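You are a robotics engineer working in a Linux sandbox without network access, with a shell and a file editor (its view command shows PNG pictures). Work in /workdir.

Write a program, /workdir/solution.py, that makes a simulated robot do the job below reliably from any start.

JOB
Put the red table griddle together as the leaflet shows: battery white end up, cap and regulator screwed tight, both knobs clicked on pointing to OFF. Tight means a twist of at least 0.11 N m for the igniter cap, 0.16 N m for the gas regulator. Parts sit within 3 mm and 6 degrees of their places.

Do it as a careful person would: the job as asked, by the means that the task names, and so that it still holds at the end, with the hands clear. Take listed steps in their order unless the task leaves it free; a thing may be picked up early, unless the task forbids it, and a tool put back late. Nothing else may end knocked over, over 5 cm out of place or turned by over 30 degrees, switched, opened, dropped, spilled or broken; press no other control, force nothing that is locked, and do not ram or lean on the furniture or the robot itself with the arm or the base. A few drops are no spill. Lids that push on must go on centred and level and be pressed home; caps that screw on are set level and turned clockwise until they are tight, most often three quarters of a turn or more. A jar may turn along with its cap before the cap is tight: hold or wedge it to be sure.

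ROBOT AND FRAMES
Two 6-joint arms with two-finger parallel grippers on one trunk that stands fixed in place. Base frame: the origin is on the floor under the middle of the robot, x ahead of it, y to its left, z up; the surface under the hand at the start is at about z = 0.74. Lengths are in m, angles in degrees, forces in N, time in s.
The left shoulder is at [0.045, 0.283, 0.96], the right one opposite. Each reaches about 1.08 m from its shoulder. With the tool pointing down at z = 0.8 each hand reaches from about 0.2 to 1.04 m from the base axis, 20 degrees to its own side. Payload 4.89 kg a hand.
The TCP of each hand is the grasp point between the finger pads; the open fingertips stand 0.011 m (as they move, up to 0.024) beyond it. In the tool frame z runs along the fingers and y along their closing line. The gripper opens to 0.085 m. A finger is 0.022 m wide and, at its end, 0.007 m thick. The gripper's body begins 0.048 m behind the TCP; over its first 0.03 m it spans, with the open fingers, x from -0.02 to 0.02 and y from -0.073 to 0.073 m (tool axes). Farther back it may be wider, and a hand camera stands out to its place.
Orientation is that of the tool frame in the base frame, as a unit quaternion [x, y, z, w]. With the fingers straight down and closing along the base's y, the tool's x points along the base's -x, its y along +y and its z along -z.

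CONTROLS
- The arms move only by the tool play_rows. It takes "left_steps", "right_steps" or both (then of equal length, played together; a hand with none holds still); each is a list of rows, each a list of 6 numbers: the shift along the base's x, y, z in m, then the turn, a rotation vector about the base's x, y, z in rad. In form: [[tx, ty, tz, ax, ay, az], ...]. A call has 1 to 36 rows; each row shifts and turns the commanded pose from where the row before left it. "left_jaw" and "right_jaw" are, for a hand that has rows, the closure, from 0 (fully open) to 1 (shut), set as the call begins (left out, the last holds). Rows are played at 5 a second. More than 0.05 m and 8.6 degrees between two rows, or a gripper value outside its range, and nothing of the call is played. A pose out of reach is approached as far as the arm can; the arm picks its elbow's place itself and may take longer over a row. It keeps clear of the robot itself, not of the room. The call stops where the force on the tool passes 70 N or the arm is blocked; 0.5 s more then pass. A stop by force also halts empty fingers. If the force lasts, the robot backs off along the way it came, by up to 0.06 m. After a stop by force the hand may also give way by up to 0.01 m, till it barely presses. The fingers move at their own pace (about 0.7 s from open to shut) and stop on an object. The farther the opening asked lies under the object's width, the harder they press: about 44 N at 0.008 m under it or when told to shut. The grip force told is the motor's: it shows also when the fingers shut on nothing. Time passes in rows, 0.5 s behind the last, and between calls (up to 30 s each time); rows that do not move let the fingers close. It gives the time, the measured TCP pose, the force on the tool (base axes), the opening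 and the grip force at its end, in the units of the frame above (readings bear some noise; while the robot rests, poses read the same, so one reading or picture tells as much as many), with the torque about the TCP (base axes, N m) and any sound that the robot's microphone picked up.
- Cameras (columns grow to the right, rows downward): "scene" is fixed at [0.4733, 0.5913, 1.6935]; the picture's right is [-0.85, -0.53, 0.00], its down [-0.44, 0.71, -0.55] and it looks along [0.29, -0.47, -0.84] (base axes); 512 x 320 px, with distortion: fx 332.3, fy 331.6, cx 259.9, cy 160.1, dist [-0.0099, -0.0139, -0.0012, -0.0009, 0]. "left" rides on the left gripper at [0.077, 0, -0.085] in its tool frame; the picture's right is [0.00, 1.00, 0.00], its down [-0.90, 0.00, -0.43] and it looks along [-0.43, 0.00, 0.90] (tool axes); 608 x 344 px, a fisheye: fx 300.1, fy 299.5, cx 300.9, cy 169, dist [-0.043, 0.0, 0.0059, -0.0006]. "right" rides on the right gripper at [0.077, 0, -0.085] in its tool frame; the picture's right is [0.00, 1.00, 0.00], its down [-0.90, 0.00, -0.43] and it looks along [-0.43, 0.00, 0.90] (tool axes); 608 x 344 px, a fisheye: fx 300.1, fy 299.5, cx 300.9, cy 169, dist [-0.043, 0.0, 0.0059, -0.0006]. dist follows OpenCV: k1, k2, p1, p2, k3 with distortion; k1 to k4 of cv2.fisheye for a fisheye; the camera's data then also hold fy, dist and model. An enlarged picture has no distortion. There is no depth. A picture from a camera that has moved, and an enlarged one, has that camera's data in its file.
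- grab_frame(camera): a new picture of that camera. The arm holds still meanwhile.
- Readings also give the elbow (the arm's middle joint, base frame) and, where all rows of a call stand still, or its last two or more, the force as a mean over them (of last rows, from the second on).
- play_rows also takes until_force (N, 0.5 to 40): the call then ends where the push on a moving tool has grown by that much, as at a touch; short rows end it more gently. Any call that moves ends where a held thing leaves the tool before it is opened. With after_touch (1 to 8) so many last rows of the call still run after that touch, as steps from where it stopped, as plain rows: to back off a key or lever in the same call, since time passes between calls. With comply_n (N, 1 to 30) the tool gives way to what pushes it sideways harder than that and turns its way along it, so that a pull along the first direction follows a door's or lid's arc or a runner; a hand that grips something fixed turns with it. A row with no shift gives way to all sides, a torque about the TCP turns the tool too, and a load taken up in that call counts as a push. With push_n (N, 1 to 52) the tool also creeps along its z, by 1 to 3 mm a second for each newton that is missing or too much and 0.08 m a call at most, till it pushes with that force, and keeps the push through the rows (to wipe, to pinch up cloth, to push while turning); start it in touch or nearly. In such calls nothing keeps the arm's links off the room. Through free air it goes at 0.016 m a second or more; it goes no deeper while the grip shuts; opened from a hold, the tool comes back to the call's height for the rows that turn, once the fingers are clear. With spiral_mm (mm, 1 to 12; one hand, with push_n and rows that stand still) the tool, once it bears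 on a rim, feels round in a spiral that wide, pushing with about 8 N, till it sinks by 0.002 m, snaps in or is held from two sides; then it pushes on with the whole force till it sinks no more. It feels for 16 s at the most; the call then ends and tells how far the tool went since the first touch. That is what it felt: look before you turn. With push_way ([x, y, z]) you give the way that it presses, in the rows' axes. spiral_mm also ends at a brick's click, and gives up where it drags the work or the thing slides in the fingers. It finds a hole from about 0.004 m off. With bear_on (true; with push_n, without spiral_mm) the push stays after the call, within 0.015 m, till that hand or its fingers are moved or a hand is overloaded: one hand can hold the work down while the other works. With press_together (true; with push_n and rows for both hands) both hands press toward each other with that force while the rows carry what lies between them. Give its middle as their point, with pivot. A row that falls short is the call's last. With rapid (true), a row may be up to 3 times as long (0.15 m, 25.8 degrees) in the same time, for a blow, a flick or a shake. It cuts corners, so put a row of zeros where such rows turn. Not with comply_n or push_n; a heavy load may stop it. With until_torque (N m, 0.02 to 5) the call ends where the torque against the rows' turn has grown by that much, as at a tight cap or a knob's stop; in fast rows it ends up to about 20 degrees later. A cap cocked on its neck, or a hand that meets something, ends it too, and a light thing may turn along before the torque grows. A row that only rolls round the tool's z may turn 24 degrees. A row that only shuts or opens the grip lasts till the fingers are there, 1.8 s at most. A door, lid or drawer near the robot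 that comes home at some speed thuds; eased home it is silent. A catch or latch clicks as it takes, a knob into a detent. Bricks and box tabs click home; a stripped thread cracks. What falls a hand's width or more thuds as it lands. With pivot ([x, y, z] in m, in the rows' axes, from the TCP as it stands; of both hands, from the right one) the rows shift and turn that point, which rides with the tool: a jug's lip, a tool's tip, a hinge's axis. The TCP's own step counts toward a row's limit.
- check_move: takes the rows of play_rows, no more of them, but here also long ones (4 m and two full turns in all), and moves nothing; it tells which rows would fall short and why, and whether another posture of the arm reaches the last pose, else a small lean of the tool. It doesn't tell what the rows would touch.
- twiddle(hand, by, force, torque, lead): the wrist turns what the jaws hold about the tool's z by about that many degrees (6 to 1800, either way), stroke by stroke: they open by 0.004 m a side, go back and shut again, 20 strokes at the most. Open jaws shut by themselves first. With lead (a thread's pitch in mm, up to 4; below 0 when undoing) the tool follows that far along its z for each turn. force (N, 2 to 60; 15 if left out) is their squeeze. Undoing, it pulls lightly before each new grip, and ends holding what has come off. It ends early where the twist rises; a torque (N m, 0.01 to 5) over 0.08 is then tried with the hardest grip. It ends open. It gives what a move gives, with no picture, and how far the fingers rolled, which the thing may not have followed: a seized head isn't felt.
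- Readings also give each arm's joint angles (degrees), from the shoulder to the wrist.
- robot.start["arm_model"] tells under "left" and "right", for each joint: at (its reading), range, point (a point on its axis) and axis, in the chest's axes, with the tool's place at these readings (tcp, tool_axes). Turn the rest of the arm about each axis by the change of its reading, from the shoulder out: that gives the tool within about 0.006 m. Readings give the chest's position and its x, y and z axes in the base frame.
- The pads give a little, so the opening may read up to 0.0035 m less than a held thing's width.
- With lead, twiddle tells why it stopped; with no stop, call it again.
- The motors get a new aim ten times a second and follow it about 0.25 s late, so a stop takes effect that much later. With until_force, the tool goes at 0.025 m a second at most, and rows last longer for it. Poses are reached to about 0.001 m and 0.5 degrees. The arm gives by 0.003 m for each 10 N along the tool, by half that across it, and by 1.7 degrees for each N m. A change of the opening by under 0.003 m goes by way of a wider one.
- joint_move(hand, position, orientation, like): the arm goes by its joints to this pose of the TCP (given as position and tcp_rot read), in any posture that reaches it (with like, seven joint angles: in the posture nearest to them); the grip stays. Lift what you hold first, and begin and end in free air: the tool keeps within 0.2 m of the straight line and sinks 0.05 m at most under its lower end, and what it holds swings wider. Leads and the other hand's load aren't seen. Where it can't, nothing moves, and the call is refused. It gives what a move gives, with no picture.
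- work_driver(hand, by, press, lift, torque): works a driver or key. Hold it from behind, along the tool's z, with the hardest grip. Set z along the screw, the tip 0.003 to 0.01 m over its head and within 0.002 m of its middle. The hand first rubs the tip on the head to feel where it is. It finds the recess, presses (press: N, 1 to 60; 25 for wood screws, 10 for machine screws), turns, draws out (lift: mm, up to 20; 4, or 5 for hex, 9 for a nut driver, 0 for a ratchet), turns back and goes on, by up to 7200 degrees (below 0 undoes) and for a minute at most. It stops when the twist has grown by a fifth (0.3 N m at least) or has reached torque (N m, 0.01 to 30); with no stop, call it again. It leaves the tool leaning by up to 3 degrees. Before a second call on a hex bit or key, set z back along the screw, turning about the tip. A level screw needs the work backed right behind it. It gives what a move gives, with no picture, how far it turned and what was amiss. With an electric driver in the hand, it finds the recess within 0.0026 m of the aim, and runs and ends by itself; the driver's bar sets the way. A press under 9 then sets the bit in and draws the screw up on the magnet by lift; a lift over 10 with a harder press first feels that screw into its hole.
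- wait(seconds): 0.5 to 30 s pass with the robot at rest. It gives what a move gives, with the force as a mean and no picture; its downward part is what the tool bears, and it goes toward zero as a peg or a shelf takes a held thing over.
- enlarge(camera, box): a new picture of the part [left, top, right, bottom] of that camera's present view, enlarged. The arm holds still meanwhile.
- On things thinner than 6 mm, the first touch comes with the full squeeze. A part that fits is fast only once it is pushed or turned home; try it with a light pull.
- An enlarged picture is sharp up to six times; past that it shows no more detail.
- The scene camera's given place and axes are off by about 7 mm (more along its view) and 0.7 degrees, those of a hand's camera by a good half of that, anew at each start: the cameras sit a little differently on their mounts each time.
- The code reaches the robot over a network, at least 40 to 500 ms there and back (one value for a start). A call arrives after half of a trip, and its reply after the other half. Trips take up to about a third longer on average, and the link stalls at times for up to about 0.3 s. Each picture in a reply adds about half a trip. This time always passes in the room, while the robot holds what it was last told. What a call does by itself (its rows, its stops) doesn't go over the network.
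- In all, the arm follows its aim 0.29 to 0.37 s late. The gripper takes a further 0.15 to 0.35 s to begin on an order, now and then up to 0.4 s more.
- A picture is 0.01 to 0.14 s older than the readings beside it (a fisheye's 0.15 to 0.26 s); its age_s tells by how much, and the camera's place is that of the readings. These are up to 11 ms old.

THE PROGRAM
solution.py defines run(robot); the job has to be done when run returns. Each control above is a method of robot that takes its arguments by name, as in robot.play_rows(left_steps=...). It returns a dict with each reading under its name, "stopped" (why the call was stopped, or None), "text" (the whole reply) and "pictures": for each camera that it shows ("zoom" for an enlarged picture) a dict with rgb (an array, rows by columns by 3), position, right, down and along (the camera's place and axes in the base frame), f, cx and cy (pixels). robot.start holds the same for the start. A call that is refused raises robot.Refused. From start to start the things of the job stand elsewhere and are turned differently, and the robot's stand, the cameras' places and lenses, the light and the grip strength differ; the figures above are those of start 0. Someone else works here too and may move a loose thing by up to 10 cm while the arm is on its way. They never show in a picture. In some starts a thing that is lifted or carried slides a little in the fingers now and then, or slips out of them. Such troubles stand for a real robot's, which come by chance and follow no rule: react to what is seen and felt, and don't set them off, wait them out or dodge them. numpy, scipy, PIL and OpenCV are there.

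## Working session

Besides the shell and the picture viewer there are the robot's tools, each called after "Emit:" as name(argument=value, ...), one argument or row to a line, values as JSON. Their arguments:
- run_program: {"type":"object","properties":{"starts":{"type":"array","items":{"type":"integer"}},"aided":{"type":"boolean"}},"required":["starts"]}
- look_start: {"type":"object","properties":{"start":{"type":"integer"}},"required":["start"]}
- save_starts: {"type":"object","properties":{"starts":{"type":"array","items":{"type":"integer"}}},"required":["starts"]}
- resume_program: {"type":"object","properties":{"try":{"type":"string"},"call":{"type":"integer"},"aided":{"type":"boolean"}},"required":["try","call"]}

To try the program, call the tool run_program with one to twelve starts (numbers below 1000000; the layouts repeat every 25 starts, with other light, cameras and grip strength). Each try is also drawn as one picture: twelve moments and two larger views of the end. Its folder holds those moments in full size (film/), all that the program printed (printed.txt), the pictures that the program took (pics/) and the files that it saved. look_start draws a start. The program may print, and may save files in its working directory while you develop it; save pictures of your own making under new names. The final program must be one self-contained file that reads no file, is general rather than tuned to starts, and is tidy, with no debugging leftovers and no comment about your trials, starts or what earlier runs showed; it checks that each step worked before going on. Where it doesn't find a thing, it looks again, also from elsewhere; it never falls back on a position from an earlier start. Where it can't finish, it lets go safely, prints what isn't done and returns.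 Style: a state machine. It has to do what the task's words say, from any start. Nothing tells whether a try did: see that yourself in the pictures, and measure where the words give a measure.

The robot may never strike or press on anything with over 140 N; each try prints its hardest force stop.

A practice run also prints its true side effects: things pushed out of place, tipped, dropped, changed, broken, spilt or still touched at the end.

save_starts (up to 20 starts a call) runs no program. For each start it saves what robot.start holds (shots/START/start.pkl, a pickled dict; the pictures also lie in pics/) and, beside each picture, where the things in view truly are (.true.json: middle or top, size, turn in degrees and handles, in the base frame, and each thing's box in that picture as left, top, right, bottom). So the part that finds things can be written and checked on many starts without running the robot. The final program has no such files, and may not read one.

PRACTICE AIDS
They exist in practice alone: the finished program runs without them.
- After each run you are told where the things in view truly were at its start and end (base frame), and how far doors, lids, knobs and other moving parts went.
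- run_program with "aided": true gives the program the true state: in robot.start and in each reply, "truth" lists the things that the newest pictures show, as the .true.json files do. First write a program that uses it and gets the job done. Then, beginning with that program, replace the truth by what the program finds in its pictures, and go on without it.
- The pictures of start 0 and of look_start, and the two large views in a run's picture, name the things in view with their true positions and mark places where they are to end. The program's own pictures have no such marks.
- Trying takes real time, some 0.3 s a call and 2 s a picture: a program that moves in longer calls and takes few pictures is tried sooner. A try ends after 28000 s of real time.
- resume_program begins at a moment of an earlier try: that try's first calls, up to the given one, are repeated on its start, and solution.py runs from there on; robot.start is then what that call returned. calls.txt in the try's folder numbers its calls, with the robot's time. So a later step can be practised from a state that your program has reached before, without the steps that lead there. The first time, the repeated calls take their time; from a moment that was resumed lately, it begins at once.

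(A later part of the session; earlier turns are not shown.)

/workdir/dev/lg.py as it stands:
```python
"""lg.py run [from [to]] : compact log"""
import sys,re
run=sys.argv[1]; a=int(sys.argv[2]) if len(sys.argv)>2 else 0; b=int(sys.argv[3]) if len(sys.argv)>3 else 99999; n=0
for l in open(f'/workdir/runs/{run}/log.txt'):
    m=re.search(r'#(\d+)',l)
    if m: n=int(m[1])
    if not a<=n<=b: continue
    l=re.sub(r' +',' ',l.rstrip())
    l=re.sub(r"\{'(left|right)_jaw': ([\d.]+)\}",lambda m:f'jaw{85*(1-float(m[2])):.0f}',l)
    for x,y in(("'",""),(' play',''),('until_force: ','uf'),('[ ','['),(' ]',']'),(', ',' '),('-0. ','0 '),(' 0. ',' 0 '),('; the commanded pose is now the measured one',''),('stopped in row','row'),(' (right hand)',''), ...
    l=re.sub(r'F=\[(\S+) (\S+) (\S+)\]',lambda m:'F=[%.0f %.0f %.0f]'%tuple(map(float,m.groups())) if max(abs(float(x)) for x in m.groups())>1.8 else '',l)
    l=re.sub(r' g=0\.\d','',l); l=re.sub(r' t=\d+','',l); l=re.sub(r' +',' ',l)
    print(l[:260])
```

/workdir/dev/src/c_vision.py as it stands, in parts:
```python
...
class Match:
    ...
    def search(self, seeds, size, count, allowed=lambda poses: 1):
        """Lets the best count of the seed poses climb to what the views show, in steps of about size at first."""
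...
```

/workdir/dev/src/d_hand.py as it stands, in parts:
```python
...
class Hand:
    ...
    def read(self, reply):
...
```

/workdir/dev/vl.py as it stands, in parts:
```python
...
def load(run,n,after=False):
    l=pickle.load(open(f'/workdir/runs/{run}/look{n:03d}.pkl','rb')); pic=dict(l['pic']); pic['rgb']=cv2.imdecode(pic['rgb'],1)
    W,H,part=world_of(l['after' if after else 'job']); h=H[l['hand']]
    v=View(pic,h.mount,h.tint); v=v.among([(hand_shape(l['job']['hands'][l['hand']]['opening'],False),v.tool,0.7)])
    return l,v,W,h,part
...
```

View /workdir/runs/026_start50/film.png

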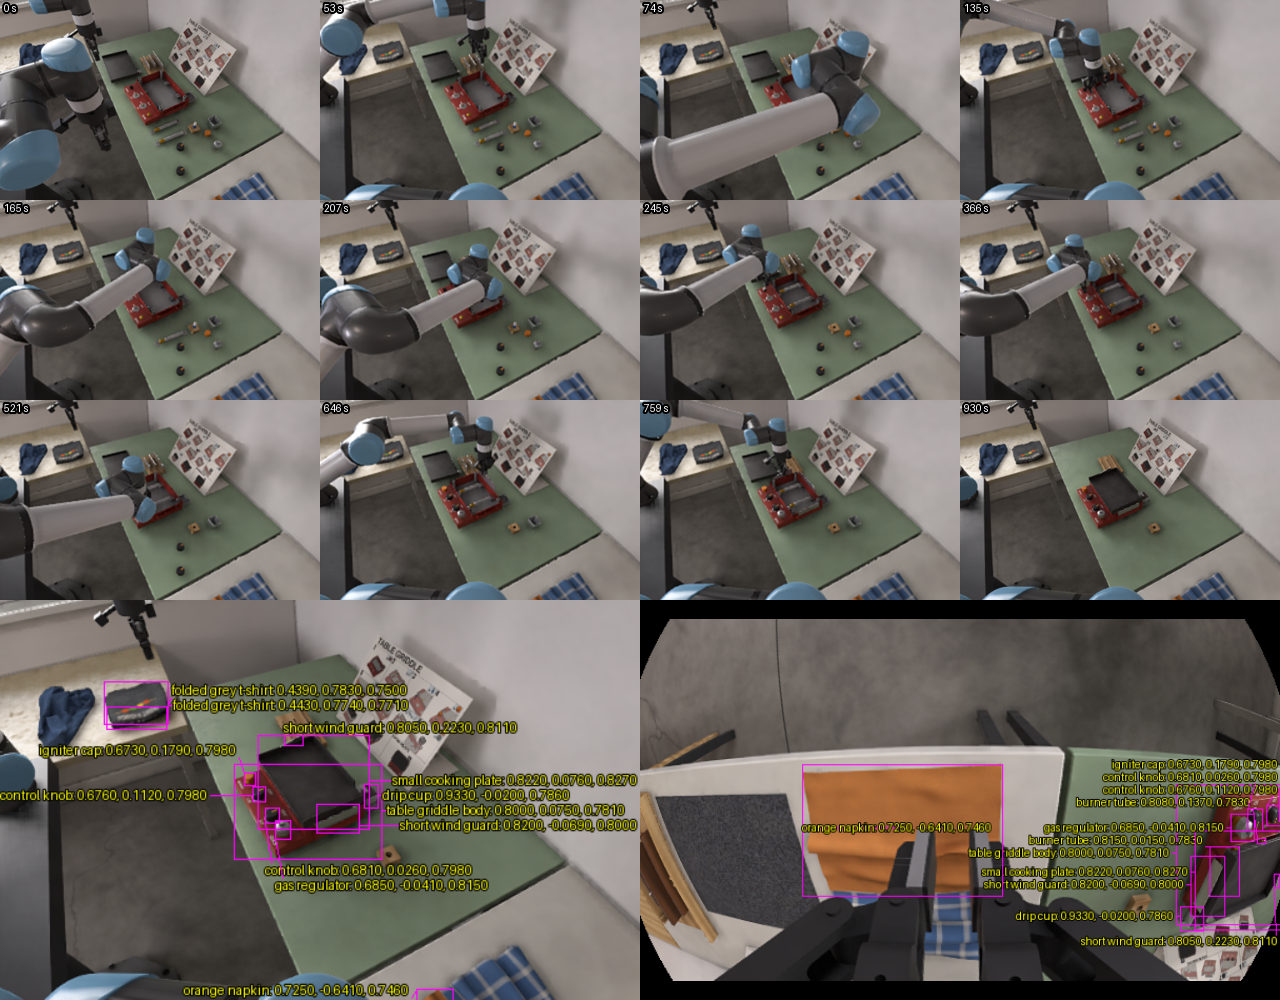

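```bash
cd /workdir/dev; python lg.py 026_start50 229 256 | cut -c1-200; python lg.py 026_start50 290 331 | cut -c1-230; cat vl.py
```

```text
 #229 look l
 confirm body m=0.91 d=[-0.2 -0.3 0.1 0 0 0.] at [812. 77. 740.] 0.3s
 confirm short guard m=0.76 d=[-0.1 -0.5 0.1 0.3 -0.4 0.3] at [821. -69. 774.] 0.2s
CHOOSE #229 short guard
APPROACH #229 short guard
 #230 l n=16 jaw60 p=[869.4 367.9 859.] w=59.6
 #231 look l
 confirm guard block m=0.95 d=[0.1 -0.2 0.2 0 0 0.1] at [909. 365. 740.] 0.3s
 confirm short guard m=0.80 d=[-0.5 0.1 0 1.7 -0.6 -0.] at [869. 368. 746.] 0.2s
 plan SEAT [l w3+20 c1.3 lean0 hd-94 at[870. 368. 809.]] -> [l w3+9 c1.0 lean0 hd3 at[805. 222. 837.]] 1.0s
APPROACH #231 short guard
 plan SEAT [l w3+20 c1.5 lean2 hd-93 at[868. 366. 809.]] -> [l w3+9 c1.0 lean0 hd3 at[805. 222. 837.]] 0.1s
GRASP #231 short guard
 #232 l n=1 jaw23 p=[867.2 365.2 859.6] w=22.8
 #233 l n=11 {uf6} p=[867.5 364. 808.4] w=22.8
 #234 look l
 confirm short guard m=0.99 d=[-0.3 -0.5 0.1 -1.5 0.2 -0.] at [869. 367. 746.] 0.2s
 #235 l n=1 jaw0 p=[867.5 364.2 808.4] w=2.7 g=21.4
CARRY #235 short guard
 #236 l n=19 p=[805.3 221.7 899.5] w=2.7 g=20.8
AIM #236 short guard
 #237 look l
 confirm body m=0.88 d=[-0.3 0 0.2 0 0 0.] at [812. 77. 740.] 0.4s
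 confirm short guard m=0.88 d=[-0.1 -0.8 0.1 0 0.3 -0.1] at [804. 222. 837.] 0.2s
SEAT #237 short guard
 #238 l n=1 p=[805.2 221.6 899.5] w=2.7 g=21.0
 #239 l n=7 {uf6} p=[806.8 221.8 864.9] w=2.7 g=20.9
 #240 l n=1 p=[806.1 222.2 865.5] w=2.7 g=21.2
 #241 l n=1 p=[805.3 222.5 865.5] w=2.7 g=21.4
 #242 l n=1 p=[805.6 221.5 865.] w=2.7 g=21.3
 #243 l n=1 p=[806.1 222.4 864.7] w=2.7 g=20.8
 #244 l n=16 {uf4} p=[806.4 222.5 855.8] w=2.7 g=21.5 ["row 7: the force on the tool changed by as much as was asked; the commanded pose now lies on the rows line as far along as th"]
 #245 l n=4 {push_n: 8 spiral_mm: 3 } p=[804.1 221.9 846.1] w=2.7 g=21.1 [the left tool went since the first touch: [-0.0022 -0.0005 -0.0083] row 4: it sank and bears again or is held from two sides]
RETRY #245 short guard
 #246 l n=4 p=[804.6 221.5 877.2] w=2.7 g=20.4
AIM #246 short guard
 #247 look l
 confirm body m=0.89 d=[0.1 -0.2 0.1 0 0 -0.] at [812. 76. 740.] 0.3s
 confirm short guard m=0.90 d=[0.1 -1.4 -0.9 -0.1 -0.2 -0.] at [804. 222. 814.] 0.2s
SEAT #247 short guard
 #248 l n=1 p=[807.6 221.8 877.5] w=2.7 g=20.9
 #249 l n=3 {uf6} p=[807. 221.9 865.8] w=2.7 g=21.3
 #250 l n=16 {uf4} p=[806. 221.3 848.] w=2.7 g=20.8 ["row 11: the force on the tool changed by as much as was asked; the commanded pose now lies on the rows line as far along as t"]
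 #251 l n=4 {push_n: 8 spiral_mm: 3 } p=[803.7 219.9 845.1] F=[-3 2 7] w=3.3 g=21.5 [the left tool went since the first touch: [-0.002 -0.0012 -0.0016]]
RELEASE #251 short guard
 #252 l n=1 jaw14 p=[803.7 220.2 845.2] w=12.8
 #253 l n=1 p=[803.8 219.1 851.7] w=12.8
 #254 l n=1 jaw60 p=[804.2 219.1 879.6] w=59.6
CHECK #254 short guard
 #255 look l
 confirm body m=0.91 d=[0 0 0.2 0 0 -0.1] at [812. 76. 740.] 0.4s
 confirm short guard m=0.80 d=[0.5 -0.1 0 -0.1 -1.6 -0.6] at [805. 223. 774.] 0.2s
CHOOSE #255 short guard
APPROACH #255 drip cup
 #256 l n=11 p=[539.8 560.6 1039.] w=59.6
 #290 l n=4 jaw85 p=[807.2 144.3 979.9] w=85.0
 #291 look l
 confirm body m=0.84 d=[-0.1 -0.6 0 0 0 0.] at [812. 76. 740.] 1.2s
APPROACH #291 cooking plate
 #292 l n=12 p=[539.7 560.6 1040.4] w=85.0
 #293 r n=22 jaw60 p=[711.5 304.8 846.2] w=60.3
 #294 look r
 confirm cooking plate m=0.93 d=[-1.9 -0.2 -0.1 0 0. 0.] at [723. 442. 739.] 0.2s
 plan BRACE [r w3.6+20 c4.6 lean32 hd-3 at[706. 306. 786.]] -> [r w3.6+9 c3.5 lean32 hd3 at[808. -60. 855.]] then SEAT [l w3.6+20 c0.2 lean0 hd-3 at[732. 578. 784.]] -> [l w3.6+9 c1.4 lean0 hd3 at[805. 212. 853.]] 1.5s
APPROACH #294 cooking plate
 plan BRACE [r w3.6+20 c4.6 lean32 hd-3 at[704. 306. 786.]] -> [r w3.6+9 c3.5 lean32 hd3 at[808. -60. 855.]] then SEAT [l w3.6+20 c0.2 lean0 hd-3 at[730. 578. 784.]] -> [l w3.6+9 c1.4 lean0 hd3 at[805. 212. 853.]] 1.1s
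GRASP #294 cooking plate
 #295 r n=1 jaw24 p=[705.3 305.3 845.4] w=23.6
 #296 r n=12 {uf6} p=[704.3 307.2 787.7] w=23.6
 #297 look r
 confirm cooking plate m=0.64 d=[0.5 0.1 0.1 0 0 0.] at [724. 442. 739.] 0.8s
 #298 r n=1 p=[706. 306.2 786.7] w=23.6
 #299 r n=1 jaw0 p=[706. 306.3 786.7] w=3.7 g=22.4
JOIN #299 cooking plate
 #300 l n=5 jaw60 p=[729. 578.8 953.5] w=60.3
 #301 look l
 #302 l n=3 jaw60 p=[731.2 575.8 847.4] w=60.3
 #303 look l
 confirm cooking plate m=0.98 d=[3. 0.3 0 0 0 -0.1] at [726. 442. 739.] 0.9s
GRASP #303 cooking plate
 #304 l n=1 jaw24 p=[733.2 577.6 847.8] w=23.2
 #305 l n=13 {uf6} p=[731.7 576.6 783.5] w=23.2
 #306 look l
 confirm cooking plate m=0.96 d=[-0.3 0.3 0 0. 0 -0.2] at [726. 442. 739.] 0.2s
 #307 l n=1 p=[733. 577.3 783.4] w=23.2
 #308 l n=1 jaw0 p=[733. 577.4 784.6] w=3.6 g=23.1
CARRY #308 cooking plate
 #309 l n=21 p=[804.1 212.6 898.1] F=[-0 2 -3] w=3.6 g=22.3 [R p=[806.1 -60.3 899.5] F=[0 -2 -3] w=3.7]
AIM #309 cooking plate
 #310 look l
 #311 look r
SEAT #311 cooking plate
 #312 l n=1 p=[803.5 211.8 898.4] F=[0 3 -2] w=3.6 g=22.8 [R p=[806.5 -60.8 900.6] F=[0 -3 -4] w=3.7]
 #313 l n=6 {uf6} p=[804.6 211.8 871.4] F=[0 5 -3] w=3.6 g=22.3 [R p=[807.9 -60.7 874.6] F=[0 -4 -4] w=3.7]
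 #314 l n=1 p=[803.9 211.9 871.4] F=[-0 4 -3] w=3.6 g=22.7 [R p=[805.6 -60.7 874.2] F=[0 -4 -3] w=3.7]
 #315 l n=1 p=[803.4 211.9 871.5] F=[0 3 -3] w=3.6 g=22.4 [R p=[806.8 -60.8 875.1] F=[1 -4 -3] w=3.7]
 #316 l n=1 p=[804.2 212.4 872.2] F=[-1 3 -4] w=3.6 g=22.1 [R p=[807.1 -60.4 874.2] F=[0 -4 -3] w=3.7]
 #317 l n=1 p=[803.5 211.9 872.4] F=[-1 4 -3] w=3.6 g=22.2 [R p=[806.7 -60.7 875.1] F=[1 -3 -4] w=3.7]
 #318 l n=12 {uf4} p=[804.1 211.8 856.5] w=3.6 g=22.3 ["row 11: the force on the tool changed by as much as was asked; the commanded pose now lies on the rows line as far along as t" R p=[806.8 -60.9 858.5] F=[2 -1 -3] w=3.7]
RELEASE #318 cooking plate
 #319 r n=1 jaw14 p=[806.4 -60. 858.8] w=14.0
 #320 r n=2 p=[806.3 -59.8 883.4] w=14.0
 #321 r n=15 p=[541.1 -560.3 1041.8] w=14.0
 #322 l n=1 jaw14 p=[803.7 210.8 857.] w=13.4
 #323 l n=2 p=[803.7 211.1 876.] w=14.0
 #324 l n=1 jaw60 p=[804.5 211.8 904.7] w=60.6
CHECK #324 cooking plate
 #325 l n=6 jaw85 p=[743.2 1.7 978.8] w=85.2
 #326 look l
 #327 l n=4 jaw85 p=[735.5 142.7 980.4] w=85.2
 #328 look l
 confirm body m=0.82 d=[0.3 1. -0.1 0 0 0.1] at [812. 77. 740.] 1.6s
 confirm cooking plate m=0.82 d=[-0.8 -0.7 -0.3 0.1 0.4 -0.] at [811. 77. 808.] 0.6s
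CHOOSE #328 cooking plate
PARK #328 cooking plate
 #329 l n=1 jaw85 p=[735.6 142.3 980.2] w=85.2
 #330 l n=2 p=[736. 142.4 1006.4] w=85.2
 #331 l n=11 p=[539. 559.7 1038.9] w=85.2
"""vl.py run n [n ...] [-raw] [-s scale] : montage of looks with the model after the state drawn"""
from lib import *
import sys
class _R: start=pickle.load(open('/workdir/shots/0/start.pkl','rb'))
def world_of(d):
    W=World(); H={h:Hand(_R,h,[]) for h in('left','right')}
    for h,x in d['hands'].items(): vars(H[h]).update(x)
    ref=lambda b: None if b is None else H[b] if isinstance(b,str) else W.things[b]
    for t,x in zip(W.things,d['things']): vars(t).update(x,base=ref(x['base']))
    W.table=d['table']; W.clutter=d.get('clutter',W.clutter); W.surveyed=d.get('surveyed',False); return W,H,ref(d['part'])
def load(run,n,after=False):
    l=pickle.load(open(f'/workdir/runs/{run}/look{n:03d}.pkl','rb')); pic=dict(l['pic']); pic['rgb']=cv2.imdecode(pic['rgb'],1)
    W,H,part=world_of(l['after' if after else 'job']); h=H[l['hand']]
    v=View(pic,h.mount,h.tint); v=v.among([(hand_shape(l['job']['hands'][l['hand']]['opening'],False),v.tool,0.7)])
    return l,v,W,h,part
def looks(run): return sorted(int(f[-7:-4]) for f in glob.glob(f'/workdir/runs/{run}/look*.pkl'))
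def tile(ims,cols,out):
    h=max(i.shape[0] for i in ims); w=max(i.shape[1] for i in ims); rows=(len(ims)+cols-1)//cols
    M=np.zeros((h*rows,w*cols,3),np.uint8)
    for k,i in enumerate(ims): M[k//cols*h:k//cols*h+i.shape[0],k%cols*w:k%cols*w+i.shape[1]]=i
    cv2.imwrite(out,M)
if __name__=='__main__':
    a=sys.argv[1:]; raw='-raw' in a; a=[x for x in a if x!='-raw']; S=None
    if '-s' in a: i=a.index('-s'); S=float(a[i+1]); del a[i:i+2]
    ims=[]; run=None; items=[]
    for x in a:
        if '_' in x: run=x
        else: items.append((run,int(x)))
    for run,n in items:
        l,v,W,h,part=load(run,n,True)
        its=[] if raw else [(t.shape,t.pose if t.base is not h else v.tool@t.local) for t in W.known()]
        cols=1 if len(items)==1 else 2 if len(items) in(2,4) else 3 if len(items)<10 else 4
        s=S or min(1500/cols,900)/v.size[0]; im=None
        base=draw(v,[],s,1.3)[::-1,::-1].copy()
        for sh,T in its:
            vv=v.among([(a_,b_,0.5) for a_,b_ in its if b_ is not T])
            P,uv,nn=vv.edge_points(sh,T)
            if not len(P): continue
            o,g=vv.nearest_edges(uv,nn,2)
            for u,oo,gg in list(zip(uv,o,g))[::2]: cv2.circle(base,tuple((((u+.5)*s-.5)*16).astype(int)),12,(255,0,255) if gg<2.4 else (0,255,0) if abs(oo)<1 else (255,255,0),-1,cv2.LINE_AA,4)
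        im=base[::-1,::-1].copy(); cv2.putText(im,f"{run} {n} {l['state']}",(5,15),0,.5,(0,255,255),1); ims.append(im)
    tile(ims,cols,'/workdir/pics/v.png')
```

```bash
cd /workdir/dev; export OMP_NUM_THREADS=1; python vl.py 026_start50 237 247 255 291; python - <<'EOF'
import pickle
for n in (237,247,255,289,291,326):
    try: l=pickle.load(open(f'/workdir/runs/026_start50/look{n:03d}.pkl','rb'))
    except Exception as e: continue
    for t in l['truth']:
        if 'short' in t['name'] or 'body' in t['name']: print(n,{k:v for k,v in t.items() if k not in('box','boxes')})
EOF
```

```text
237 {'name': 'table griddle body', 'centre': [0.8, 0.075, 0.781], 'size': [0.302, 0.316, 0.082], 'yaw': -87.0, 'tilt': 0, 'foot_top_z': [0.74, 0.822]}
237 {'name': 'short wind guard', 'centre': [0.804, 0.221, 0.863], 'size': [0.12, 0.003, 0.052], 'yaw': 3.0, 'tilt': 2, 'foot_top_z': [0.835, 0.892]}
237 {'name': 'short wind guard', 'centre': [0.82, -0.069, 0.8], 'size': [0.12, 0.003, 0.052], 'yaw': 3.0, 'tilt': 0, 'foot_top_z': [0.774, 0.826]}
247 {'name': 'table griddle body', 'centre': [0.8, 0.075, 0.781], 'size': [0.302, 0.316, 0.082], 'yaw': -87.0, 'tilt': 0, 'foot_top_z': [0.74, 0.822]}
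247 {'name': 'short wind guard', 'centre': [0.806, 0.222, 0.842], 'size': [0.12, 0.003, 0.052], 'yaw': 4.0, 'tilt': 11, 'foot_top_z': [0.805, 0.879]}
247 {'name': 'short wind guard', 'centre': [0.82, -0.069, 0.8], 'size': [0.12, 0.003, 0.052], 'yaw': 3.0, 'tilt': 0, 'foot_top_z': [0.774, 0.826]}
255 {'name': 'table griddle body', 'centre': [0.8, 0.075, 0.781], 'size': [0.302, 0.316, 0.082], 'yaw': -87.0, 'tilt': 0, 'foot_top_z': [0.74, 0.822]}
255 {'name': 'short wind guard', 'centre': [0.805, 0.221, 0.811], 'size': [0.12, 0.003, 0.052], 'yaw': 3.0, 'tilt': 11, 'foot_top_z': [0.774, 0.848]}
255 {'name': 'short wind guard', 'centre': [0.82, -0.069, 0.8], 'size': [0.12, 0.003, 0.052], 'yaw': 3.0, 'tilt': 0, 'foot_top_z': [0.774, 0.826]}
289 {'name': 'table griddle body', 'centre': [0.8, 0.075, 0.781], 'size': [0.302, 0.316, 0.082], 'yaw': -87.0, 'tilt': 0, 'foot_top_z': [0.74, 0.822]}
289 {'name': 'short wind guard', 'centre': [0.805, 0.221, 0.811], 'size': [0.12, 0.003, 0.052], 'yaw': 3.0, 'tilt': 11, 'foot_top_z': [0.774, 0.848]}
289 {'name': 'short wind guard', 'centre': [0.82, -0.069, 0.8], 'size': [0.12, 0.003, 0.052], 'yaw': 3.0, 'tilt': 0, 'foot_top_z': [0.774, 0.826]}
291 {'name': 'table griddle body', 'centre': [0.8, 0.075, 0.781], 'size': [0.302, 0.316, 0.082], 'yaw': -87.0, 'tilt': 0, 'foot_top_z': [0.74, 0.822]}
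291 {'name': 'short wind guard', 'centre': [0.805, 0.221, 0.811], 'size': [0.12, 0.003, 0.052], 'yaw': 3.0, 'tilt': 11, 'foot_top_z': [0.774, 0.848]}
291 {'name': 'short wind guard', 'centre': [0.82, -0.069, 0.8], 'size': [0.12, 0.003, 0.052], 'yaw': 3.0, 'tilt': 0, 'foot_top_z': [0.774, 0.826]}
326 {'name': 'table griddle body', 'centre': [0.8, 0.075, 0.781], 'size': [0.302, 0.316, 0.082], 'yaw': -87.0, 'tilt': 0, 'foot_top_z': [0.74, 0.822]}
326 {'name': 'short wind guard', 'centre': [0.805, 0.223, 0.811], 'size': [0.12, 0.003, 0.052], 'yaw': 4.0, 'tilt': 12, 'foot_top_z': [0.774, 0.848]}
326 {'name': 'short wind guard', 'centre': [0.82, -0.069, 0.8], 'size': [0.12, 0.003, 0.052], 'yaw': 3.0, 'tilt': 0, 'foot_top_z': [0.774, 0.826]}
```

View /workdir/pics/v.png

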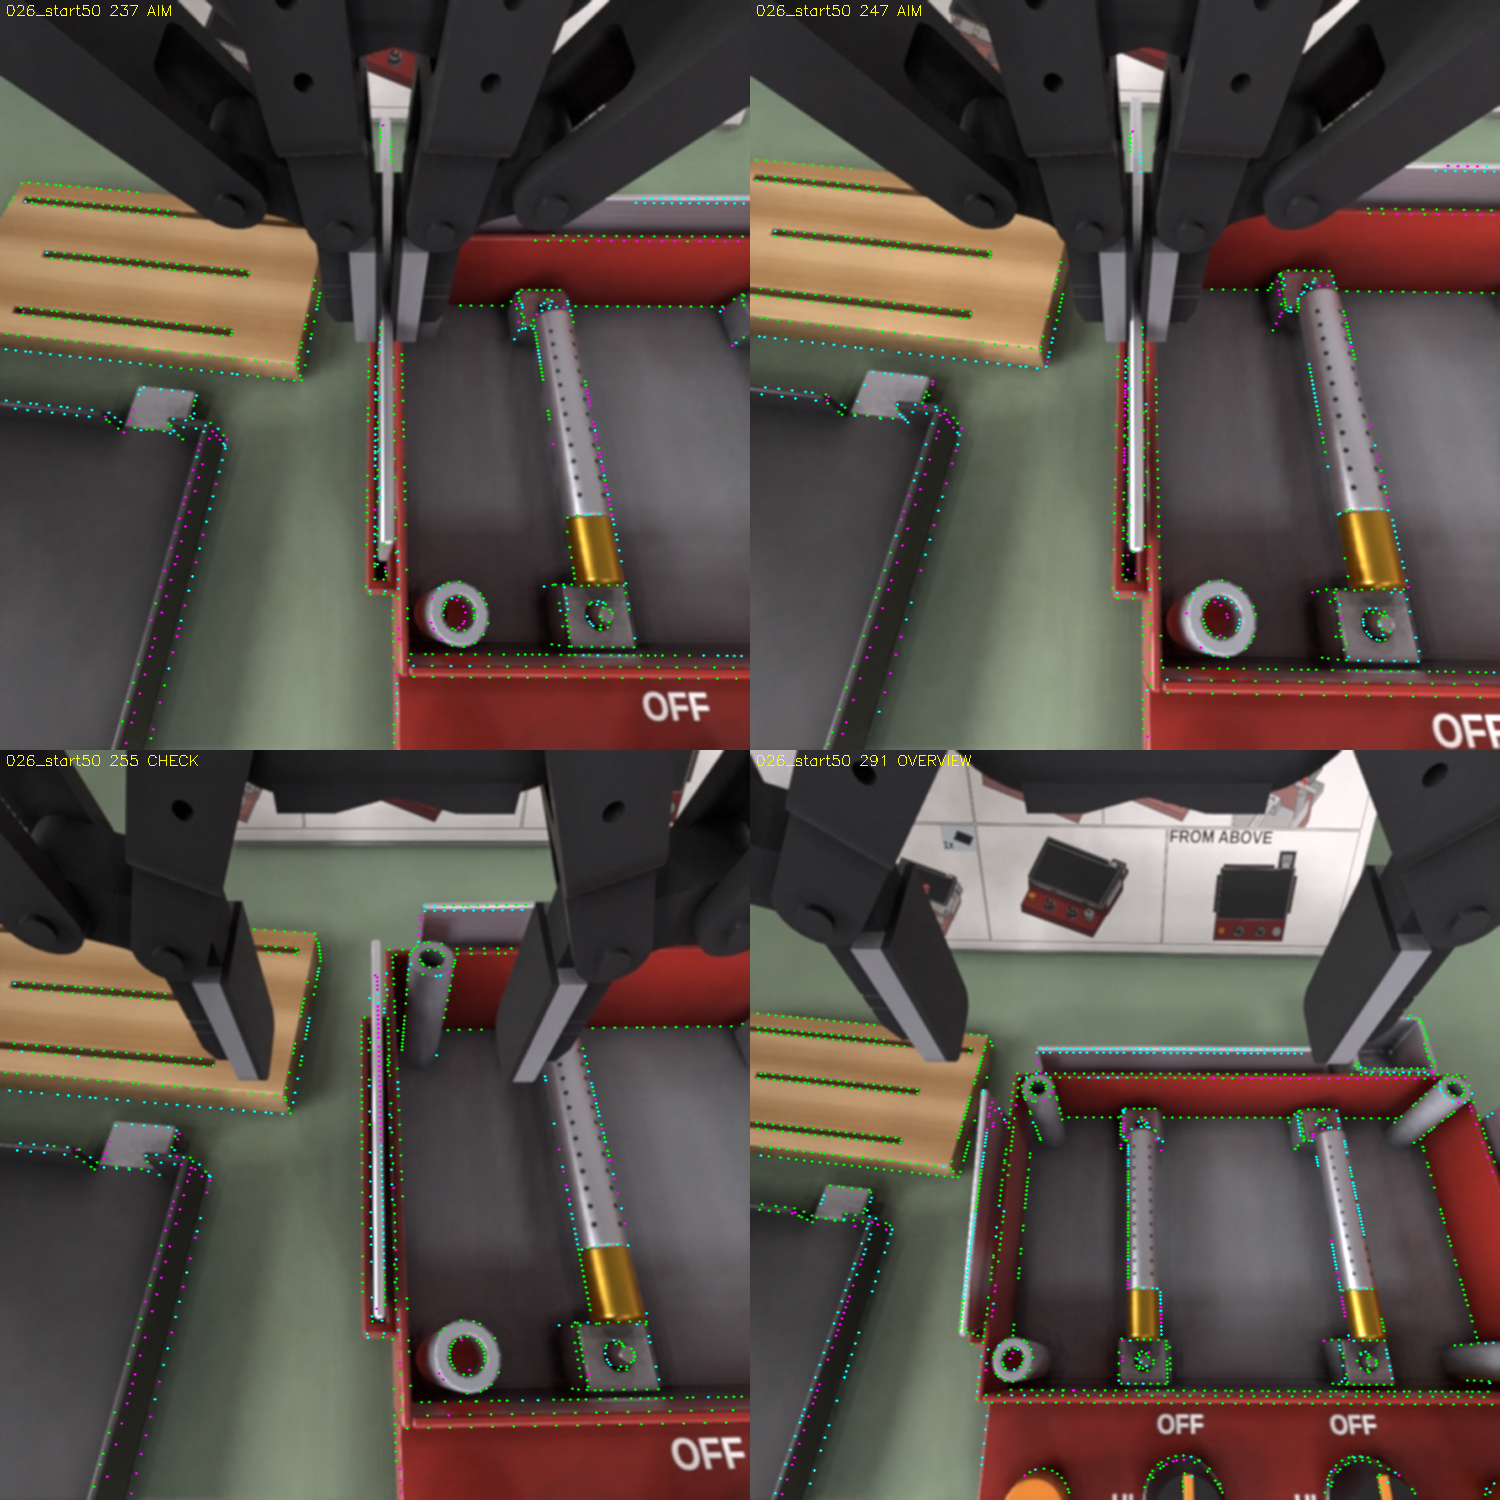

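```bash
cd /workdir/dev; cat > /tmp/gs.py <<'EOF'
import re,sys,glob,pickle,subprocess
key=sys.argv[1]
for run in sorted(r for p in sys.argv[2:] for r in glob.glob(f'/workdir/runs/{p}*')):
    L=open(run+'/log.txt').read().split('\n'); st=None; out=[]
    for l in L:
        m=re.match(r'([A-Z_]+) #(\d+) (.*)',l)
        if m:
            st=(m[1],int(m[2]),m[3])
            if key in st[2] and st[0]=='AIM':
                try:
                    lk=pickle.load(open(f'{run}/look{st[1]+1:03d}.pkl','rb')); P=lk['job']['hands'][lk['hand']]['reading'][:3,3]/1000
                    c=min((t for t in lk['truth'] if key.split()[-1] in t['name']),key=lambda t:sum((a-b)**2 for a,b in zip(t['centre'],P)))
                    out.append(f"\n  #{st[1]} {st[2].split()[0]} tilt{c['tilt']}")
                except Exception as e: out.append(f"\n  #{st[1]} ?")
            if key in st[2] and st[0] in('RETRY','INSPECT','RECOVER'): out.append(st[0])
            continue
        if not st or key not in st[2]: continue
        if st[0]=='AIM' and 'confirm' in l and key in l: out.append(re.sub(r' +',' ',re.search(r'm=.*?\]',l)[0]))
        if st[0]=='SEAT':
            z=re.search(r'p=\[ *(\S+) +(\S+) +(\S+) *\]',l)
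            if "'until_force': 4" in l: out.append(f"z{z[3]}"+('*' if 'changed by' in l else '')+' g'+re.search(r'g=(\d+)',l)[1])
            if 'push_n' in l: out.append(f"feel z{z[3]} "+(re.search(r'touch: (\[.*?\])',l) or ['',''])[1])
        if st[0]=='CHECK' and 'confirm' in l and key in l: out.append('chk '+re.sub(r' +',' ',re.search(r'm=.*?\]',l)[0]))
    print(run[14:],*out)
EOF
python /tmp/gs.py guard 022 023 026 | cut -c1-210
```

```text
022_start0
022_start1 
  #236 long tilt4 m=0.94 d=[ 0. 1. -0.3 2.2 -0.1 0. ] z861.7* g30 feel z848. [-0.0006, -0.0015, -0.0118] RETRY 
  #246 long tilt8 m=0.92 d=[ 0.2 -1.7 -0.1 -3.7 -0.3 0. ] z860.7* g31 feel z847.3 [-0.0003, -0.0017, -0.0101] RETRY 
  #256 long tilt7 RECOVER 
  #275 long tilt1 m=0.97 d=[ 0.2 3. -1.7 -0.6 -0.3 -0.1] z838.4* g30 chk m=0.90 d=[-2.4 7.3 0.9 15.1 0.2 -0. ] INSPECT 
  #301 short tilt1 m=0.90 d=[ 0.2 0.7 0.1 0.3 -0.2 0.1] z836.6* g31 chk m=0.92 d=[-0.2 0.4 0. -0.2 -0.1 -0.1] 
  #334 short tilt6 m=0.89 d=[ 0.2 -0.7 -0. -0.9 -0.3 -0.1] z841.7* g30 feel z837.4 [-0.0039, -0.0012, -0.0041] chk m=0.95 d=[ 0.5 0. 0. -0. -0.8 0.6]
022_start2 
  #206 long tilt5 m=0.95 d=[ 0.1 0.5 0.2 -0.1 -0.1 -0. ] z853.8* g20 feel z852.7 [-0.0015, -0.0025, -0.0012] RETRY 
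  #214 long tilt8 m=0.87 d=[ -0.1 -19.5 -2.3 -18.1 0.3 -0.1] z847.6* g20 feel z836.6 [-0.0007, -0.0027, -0.0075] chk m=0.93 d=[-0. 0.5 0. 0.1 0.1 -0.1] RECOVER RECOVER RECOVER RECOVER RECOVER RECOVER RECOVER RE
022_start3
023_start4 
  #168 long tilt0 m=0.81 d=[-0. -0. 0.1 0.1 0. 0. ] z837.4* g15 chk m=0.91 d=[-0.1 0.4 0. -0.1 -0.1 0.1] 
  #186 short tilt0 m=0.95 d=[-0. -0.4 -0. -0.3 0.1 -0. ] z837.6* g15 chk m=0.93 d=[-0. 0. 0. 0.7 -2.2 0.1] 
  #213 short tilt0 m=0.96 d=[-0.1 0.3 0.2 0. 0.2 0. ] z838.4* g15 chk m=0.95 d=[-0.2 -0.3 0. 0.4 -0.1 0.1]
023_start5 
  #211 long tilt1 m=0.92 d=[-0.1 0.5 -0. 0.3 0.1 -0.1] z839.5* g24 chk m=0.90 d=[-0.4 0.2 0. 0.1 0. 0.1] 
  #229 short tilt0 m=0.93 d=[-0.1 -0.3 -0.2 -0.5 0.3 -0.1] z860.2* g24 feel z847.8 [0.0021, 0.0031, -0.0124] RETRY 
  #237 short tilt11 m=0.80 d=[-0.1 3.3 0.1 -0.5 0.1 0.4] z851.* g23 feel z846.2 [0.0009, -0.001, -0.0034] chk m=0.70 d=[0.3 0. 0. 0. 0.1 0.2] 
  #269 short tilt2 m=0.86 d=[-0.2 -1.5 -0.1 1. 0.3 -0.1] z838.6* g23 chk m=0.76 d=[-0.3 0.3 0. -0.3 0.5 -0.1]
023_start6 
  #212 long tilt0 m=0.92 d=[-0. 0.7 -0.4 0.3 0.1 -0. ] z865.6* g30 feel z855.7 [0.0, -0.0008, -0.006] RETRY 
  #219 long tilt7 m=0.87 d=[-0. -0.8 -2.6 -0.4 0.1 -0. ] z856.7* g30 feel z844.1 [0.0021, 0.0019, -0.0114] chk m=0.93 d=[-0.1 -0.6 0.1 -0.1 1.9 -0.1] 
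  #236 short tilt1 m=0.91 d=[-0. 0.1 -0.1 1.1 0.1 0. ] z842.1* g29 feel z841.9 [0.0006, 0.0014, -0.0003] chk m=0.87 d=[ 0. 0.4 -0. 1.6 2.2 -0. ] RECOVER RECOVER RECOVER RECOVER 
  #289 short tilt2 m=0.95 d=[-0.1 -0.6 -0. -0.1 0.2 0. ] z855.5* g30 feel z836.1 [0.0006, -0.0003, -0.0015] chk m=0.95 d=[-0.2 -0.5 0.1 0.5 -0.1 0.3]
023_start7 
  #225 long tilt0 m=0.94 d=[-0.1 0.2 0.2 -0.6 0.1 -0.1] z836.7* g39 chk m=0.91 d=[ 1.3 0.9 -0.1 0.2 1.2 -0. ] 
  #244 short tilt0 m=0.95 d=[ 0. -0.1 0. -0.3 -0. 0. ] z837.* g38 chk m=0.94 d=[ 0. 0.3 -0. 0.2 -0.4 0.2] 
  #275 short tilt0 m=0.96 d=[ 0.1 -0.1 0. -0.1 -0.1 0. ] z837.2 g38 chk m=0.91 d=[ 0.2 0. 0. 0.1 -3.7 0. ]
026_start50 
  #197 long tilt1 m=0.84 d=[-0.2 0.8 0.1 0.3 0.3 -0.1] z835.6* g21 chk m=0.89 d=[-0.1 -0. 0.1 0. 2.7 0. ] 
  #217 short tilt1 m=0.93 d=[-0.1 -0.5 0.2 0.1 0.2 -0.1] z836.5* g21 chk m=0.76 d=[-0.1 -0.5 0.1 0.3 -0.4 0.3] 
  #236 short tilt2 m=0.88 d=[-0.1 -0.8 0.1 0. 0.3 -0.1] z855.8* g21 feel z846.1 [-0.0022, -0.0005, -0.0083] RETRY 
  #246 short tilt11 m=0.90 d=[ 0.1 -1.4 -0.9 -0.1 -0.2 -0. ] z848.* g20 feel z845.1 [-0.002, -0.0012, -0.0016] chk m=0.80 d=[ 0.5 -0.1 0. -0.1 -1.6 -0.6]
026_start51
026_start52 
  #210 long tilt1 m=0.91 d=[-0. -0.8 0.4 -0.9 0. 0. ] z839.3* g40 chk m=0.89 d=[ 0.2 -0.1 0. 0.2 -0.9 0. ] 
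  #230 short tilt0 m=0.94 d=[-0. -1.2 0.1 -0.3 0.1 -0. ] z838.6* g39 chk m=0.74 d=[ 0.1 0.5 -0. 0.9 1. -0.1] 
  #261 short tilt1 m=0.94 d=[-0. -1.6 0.4 0.1 0.1 0. ] z838.8* g39 chk m=0.95 d=[ 0.3 0.5 -0. -0. 0.1 -0. ]
026_start53 
  #204 long tilt1 m=0.95 d=[ 0. -0.4 -0.3 0.4 -0. -0. ] z837.2* g34 chk m=0.93 d=[0.2 0.9 0. 0.3 0.1 0.1] 
  #223 short tilt0 m=0.90 d=[-0. 1.3 0.1 -0.1 0.1 -0. ] z837.2* g34 chk m=0.93 d=[ 0.1 0.3 -0. 0.4 0. 0.1] 
  #255 short tilt3 m=0.93 d=[-0.1 -1.6 0.2 -0.1 0.1 0. ] z839.9* g34 chk m=0.96 d=[ 0.3 -0. 0. 0.4 0.1 0.1]
026_start55 
  #162 long tilt0 m=0.84 d=[ 0.2 -0.4 -1.1 -0.3 -0.4 0.1] z838.6* g28 chk m=0.89 d=[-0.4 0.5 -0. 0. 2.5 -0.1] 
  #179 short tilt0 m=0.85 d=[ 0.2 0.3 0.1 -0. -0.3 0.1] z837.5* g27 chk m=0.90 d=[ 0.1 0.1 0. 2. 0.2 -0. ] 
  #206 short tilt0 m=0.87 d=[ 0.2 0.3 -0.1 -0.1 -0.2 0.1] z838.3* g28 chk m=0.77 d=[-0.2 0.4 -0. 0.1 -0. 0.2]
026_start58 RECOVER 
  #211 long tilt0 m=0.93 d=[-0. -0.5 0.3 -0.9 0.1 0. ] z838.1* g25 chk m=0.72 d=[ 0. 0.3 0. -0.1 1. 0.1] 
  #229 short tilt2 m=0.79 d=[-0.1 1.9 -1.9 -0.6 0.2 0.1] z838.4* g25 chk m=0.76 d=[ 0.5 0.4 -0. 0.1 -1.3 -0.2] 
  #260 short tilt0 m=0.96 d=[-0. -0.3 0.2 -0.1 0.1 -0. ] z837.9* g24 chk m=0.79 d=[ 0. -0.1 0. 0.2 0. 0. ]
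026_start59 
  #180 long tilt1 m=0.85 d=[-0.1 0.7 0.2 0.5 0.3 -0.2] z837.9* g17 chk m=0.93 d=[ 0.2 0.1 -0. -0.1 1.8 0.2] RECOVER 
  #210 short tilt0 m=0.80 d=[-0. -0.3 -0.1 -0.4 0. -0. ] z838.9* g18 chk m=0.85 d=[-0.1 0.4 -0. 0.2 0.8 -0. ] 
  #230 short tilt1 m=0.89 d=[-0.2 0.5 0. 0.2 0.4 0. ] z837.7* g18 chk m=0.94 d=[ 1.4 0.5 -0.1 -0. 1.1 0.1]
026_start61 
  #244 long tilt1 m=0.93 d=[ 0.1 -0. 0.2 -0.1 -0.1 0. ] z838.2* g32 chk m=0.74 d=[-0.1 0.7 -0. -0.1 -0. 0.1] 
  #264 short tilt0 m=0.87 d=[ 0.2 -0.2 -0. 0.1 -0.3 0.1] z838.5* g32 chk m=0.92 d=[ 0.1 -0.1 0. 2.9 -3.2 -0.1] 
  #294 short tilt1 m=0.95 d=[0.1 0.7 0.1 0.5 0. 0.1] z837.6* g31 chk m=0.96 d=[-0.4 0.3 -0. -0.4 3.1 0. ]
```

```bash
cd /workdir/dev; python lg.py 026_start52 296 411 | grep -v "look [lr]$" | cut -c1-200 | sed 's/the force on the tool changed.*along as[^R]*/*/' | awk 'NR<62 || NR>112' | grep -v "^ plan"
```

```text
 confirm body m=0.89 d=[0 -0.1 0.1 0 0 -0.1] at [807. 81. 739.] 0.3s
 confirm drip cup m=0.90 d=[0.7 0.2 0.6 0.4 -0.9 -0.2] at [928. -18. 765.] 0.2s
CHOOSE #296 drip cup
OVERVIEW #296 cooking plate
 #297 r n=17 p=[537.9 -558.4 1040.] w=60.1
 #298 l n=14 jaw85 p=[807.9 13.5 980.9] w=85.4
 #300 l n=4 jaw85 p=[805.1 149.5 978.8] w=85.4
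 confirm body m=0.85 d=[1.5 1.6 -0.4 0 0 -0.1] at [809. 83. 739.] 1.4s
 confirm burner tube m=0.75 d=[-0.1 0.8 -0.1 -3.5 0.4 -0.2] at [807. 144. 772.] 0.4s
 confirm burner tube m=0.82 d=[-0.5 0.2 -0.4 -4.4 -0.5 -0.1] at [809. 23. 772.] 0.4s
 confirm long guard m=0.96 d=[-0.3 -0.5 -0.1 0.1 -1.2 -0.] at [903. 119. 773.] 0.4s
 confirm short guard m=0.95 d=[-0.3 0.8 -0.1 0.3 1.1 -0.1] at [811. -63. 773.] 0.4s
 confirm short guard m=0.85 d=[0.2 0.8 -0.1 0.4 0.7 0.] at [805. 229. 773.] 0.4s
 confirm drip cup m=0.88 d=[-0.9 -0.8 -0.2 0.4 0.8 -0.1] at [928. -18. 764.] 0.3s
APPROACH #301 cooking plate
 #302 l n=11 p=[540.1 561.3 1041.9] w=85.4
 #303 r n=23 jaw60 p=[716.3 329.9 848.3] w=60.1
 confirm cooking plate m=0.90 d=[-3.5 -2. 0 0 0. -0.2] at [729. 463. 740.] 0.6s
APPROACH #304 cooking plate
GRASP #304 cooking plate
 #305 r n=1 jaw24 p=[708. 327.9 847.6] w=23.9
 #306 r n=13 {uf6} p=[707.3 326.2 786.7] w=23.9
 confirm cooking plate m=0.55 d=[0.5 -0.5 -0.3 0 0 0.] at [730. 462. 740.] 0.7s
 #308 r n=1 p=[708. 328.9 785.9] w=23.9
 #309 r n=1 jaw0 p=[708.1 328.4 785.9] w=3.6 g=41.0
JOIN #309 cooking plate
 #310 l n=5 jaw60 p=[734.3 596.8 957.1] w=60.5
 #312 l n=3 jaw60 p=[731.1 600. 850.9] w=60.5
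 confirm cooking plate m=0.81 d=[1.7 1.4 0.2 0 0 0.3] at [731. 464. 740.] 1.0s
GRASP #313 cooking plate
 #314 l n=1 jaw24 p=[734.2 599.1 850.1] w=23.2
 #315 l n=13 {uf6} p=[734.5 597.9 784.7] w=23.2
 confirm cooking plate m=0.88 d=[-0.1 0.1 0 0. 0 -0.2] at [731. 464. 741.] 0.2s
 #317 l n=1 p=[734. 599.5 787.] w=23.2
 #318 l n=1 jaw0 p=[733.9 600. 787.1] F=[-1 3 -0] w=3.9 g=41.1
CARRY #318 cooking plate
 #319 l n=22 p=[806.2 220.1 896.6] F=[0 1 -4] w=3.9 g=41.6 [R p=[793.2 -52.6 898.3] w=3.6]
AIM #319 cooking plate
SEAT #321 cooking plate
 #322 l n=1 p=[805.6 218.9 897.] F=[1 2 -5] w=3.9 g=41.4 [R p=[792.3 -53.9 896.1] w=3.6]
 #323 l n=6 {uf6} p=[804.3 218.5 873.3] F=[0 1 -4] w=3.9 g=41.2 ["row 6: *R p=[792
RETRY #323 cooking plate
 #324 l n=2 p=[804.7 217.5 883.3] F=[2 1 -4] w=3.9 g=41.9 [R p=[793.3 -55.1 883.6] F=[-1 -2 -2] w=3.6]
AIM #324 cooking plate
SEAT #326 cooking plate
 #327 l n=1 p=[805.5 218.8 883.5] F=[2 1 -4] w=3.9 g=41.4 [R p=[792.4 -54. 882.4] w=3.6]
 #328 l n=3 {uf6} p=[805.9 218.7 872.1] F=[1 -0 -5] w=3.9 g=41.3 [R p=[791.4 -54.1 871.] F=[-4 -2 -0] w=3.6]
 #329 l n=1 p=[806. 218.7 872.1] F=[2 1 -5] w=3.9 g=41.4 [R p=[791.4 -54. 871.] F=[-5 -2 1] w=3.6]
 #330 l n=1 p=[804.3 218.4 871.5] F=[2 -2 -5] w=3.9 g=41.3 [R p=[791.6 -54.2 871.5] F=[-9 -4 2] w=3.6]
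 #331 l n=1 p=[805.2 218.8 871.6] F=[2 -1 -5] w=3.9 g=41.1 [R p=[791.7 -53.9 871.5] F=[-11 -4 3] w=3.6]
 #332 l n=1 p=[804.9 218.5 872.8] F=[2 -2 -5] w=3.9 g=41.3 [R p=[792.1 -54.2 871.7] F=[-14 -4 2] w=3.6]
 #333 l n=12 {uf4} p=[804.8 218.9 871.5] F=[1 -2 -4] w=3.9 g=41.3 ["row 3: *R p=[7
 #334 l n=35 {push_n: 4 } p=[803.8 218. 855.] F=[-6 -0 1] w=3.9 g=41.5 [R p=[790.4 -55. 860.3] F=[-4 -1 2] w=3.6]
RETRY #334 cooking plate
 #335 l n=3 p=[806. 219.4 882.8] F=[1 -1 -4] w=3.9 g=41.3 [R p=[792.9 -53.2 883.8] F=[-2 2 -2] w=3.6]
AIM #335 cooking plate
SEAT #337 cooking plate
 #338 l n=1 p=[805.4 217.7 882.2] F=[-1 -3 -4] w=3.9 g=41.0 [R p=[792.8 -54.9 882.] F=[-1 2 -2] w=3.6]
 #339 l n=3 {uf6} p=[804.7 218.4 871.9] F=[0 -2 -5] w=3.9 g=40.9 [R p=[791.5 -54.2 871.2] F=[-3 2 -0] w=3.6]
 #375 r n=1 jaw24 p=[708.5 327.6 847.5] w=23.9
 #376 r n=13 {uf6} p=[706.9 326.4 787.2] w=23.3
 confirm cooking plate m=0.54 d=[0.6 0 -0.2 0 0. -0.1] at [729. 462. 740.] 0.5s
 #378 r n=1 p=[708.4 328. 786.1] w=23.3
 #379 r n=1 jaw0 p=[708.4 328. 786.2] w=3.6 g=41.3
JOIN #379 cooking plate
 #380 l n=5 jaw60 p=[731. 597.3 953.7] w=60.1
 #382 l n=3 jaw60 p=[731.1 596.2 850.] w=60.1
 confirm cooking plate m=0.96 d=[3.3 0.7 -0.5 0 0 -0.1] at [732. 463. 739.] 1.1s
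GRASP #383 cooking plate
 #384 l n=1 jaw24 p=[735.3 600.5 851.] w=23.9
 #385 l n=14 {uf6} p=[734. 599.2 785.9] w=23.9
 confirm cooking plate m=1.00 d=[0. 0.5 0 0. 0 -0.] at [732. 464. 739.] 0.2s
 #387 l n=1 p=[735.7 599.9 784.1] w=23.9
 #388 l n=1 jaw0 p=[735.6 599.9 784.] w=3.6 g=41.2
CARRY #388 cooking plate
 #389 l n=22 p=[805.5 218.8 894.6] F=[2 -1 -3] w=3.6 g=41.7 [R p=[792.5 -54.1 897.4] F=[-1 1 -3] w=3.6]
AIM #389 cooking plate
SEAT #391 cooking plate
 #392 l n=1 p=[806.2 218.5 895.2] F=[0 -1 -3] w=3.6 g=41.0 [R p=[792. -54.6 894.9] F=[-1 2 -4] w=3.6]
 #393 l n=5 {uf6} p=[806.5 217.2 871.4] F=[-0 -3 -3] w=3.6 g=41.0 [R p=[791.3 -55.7 870.9] F=[-0 3 -3] w=3.6]
 #394 l n=1 p=[806.6 217.4 871.6] F=[-1 -3 -3] w=3.6 g=41.4 [R p=[791.4 -55.5 871.2] F=[0 3 -2] w=3.6]
 #395 l n=1 p=[805.7 218.9 871.] F=[0 -4 -3] w=3.6 g=40.8 [R p=[791.7 -54. 871.5] F=[-0 5 -4] w=3.6]
 #396 l n=1 p=[805.6 217.6 871.7] F=[0 -4 -4] w=3.6 g=41.6 [R p=[792.1 -55.5 870.9] F=[-0 5 -2] w=3.6]
 #397 l n=1 p=[805.9 218.5 871.4] F=[0 -3 -3] w=3.6 g=41.5 [R p=[791.4 -54.4 871.4] F=[0 3 -2] w=3.6]
 #398 l n=11 {uf4} p=[806.1 218.6 854.4] F=[0 -2 -4] w=3.6 g=41.2 ["row 11: *R p=[7
RELEASE #398 cooking plate
 #399 r n=1 jaw14 p=[791.9 -54.3 854.5] w=14.3
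 #400 r n=2 p=[790.8 -55.7 880.1] w=14.3
 #401 r n=15 p=[540.3 -559.4 1039.7] w=14.3
 #402 l n=1 jaw14 p=[805.9 219.5 854.9] w=14.1
 #403 l n=2 p=[805.5 221. 875.9] w=14.1
 #404 l n=1 jaw60 p=[805.6 219.9 902.9] w=59.9
CHECK #404 cooking plate
 #405 l n=6 jaw85 p=[740.8 8.9 981.3] w=85.2
 #407 l n=4 jaw85 p=[733.6 151.4 978.] w=85.2
 confirm body m=0.87 d=[-0.2 -0.1 0 0 0 -0.] at [809. 83. 738.] 0.7s
 confirm cooking plate m=0.86 d=[0.4 0.6 -0.3 0.1 0.1 0.3] at [809. 84. 806.] 0.6s
CHOOSE #408 cooking plate
PARK #408 cooking plate
 #409 l n=1 jaw85 p=[733.7 151.3 977.2] w=85.2
 #410 l n=2 p=[734.2 151.1 1003.2] w=85.2
 #411 l n=11 p=[539.6 561.1 1041.2] w=85.2
```

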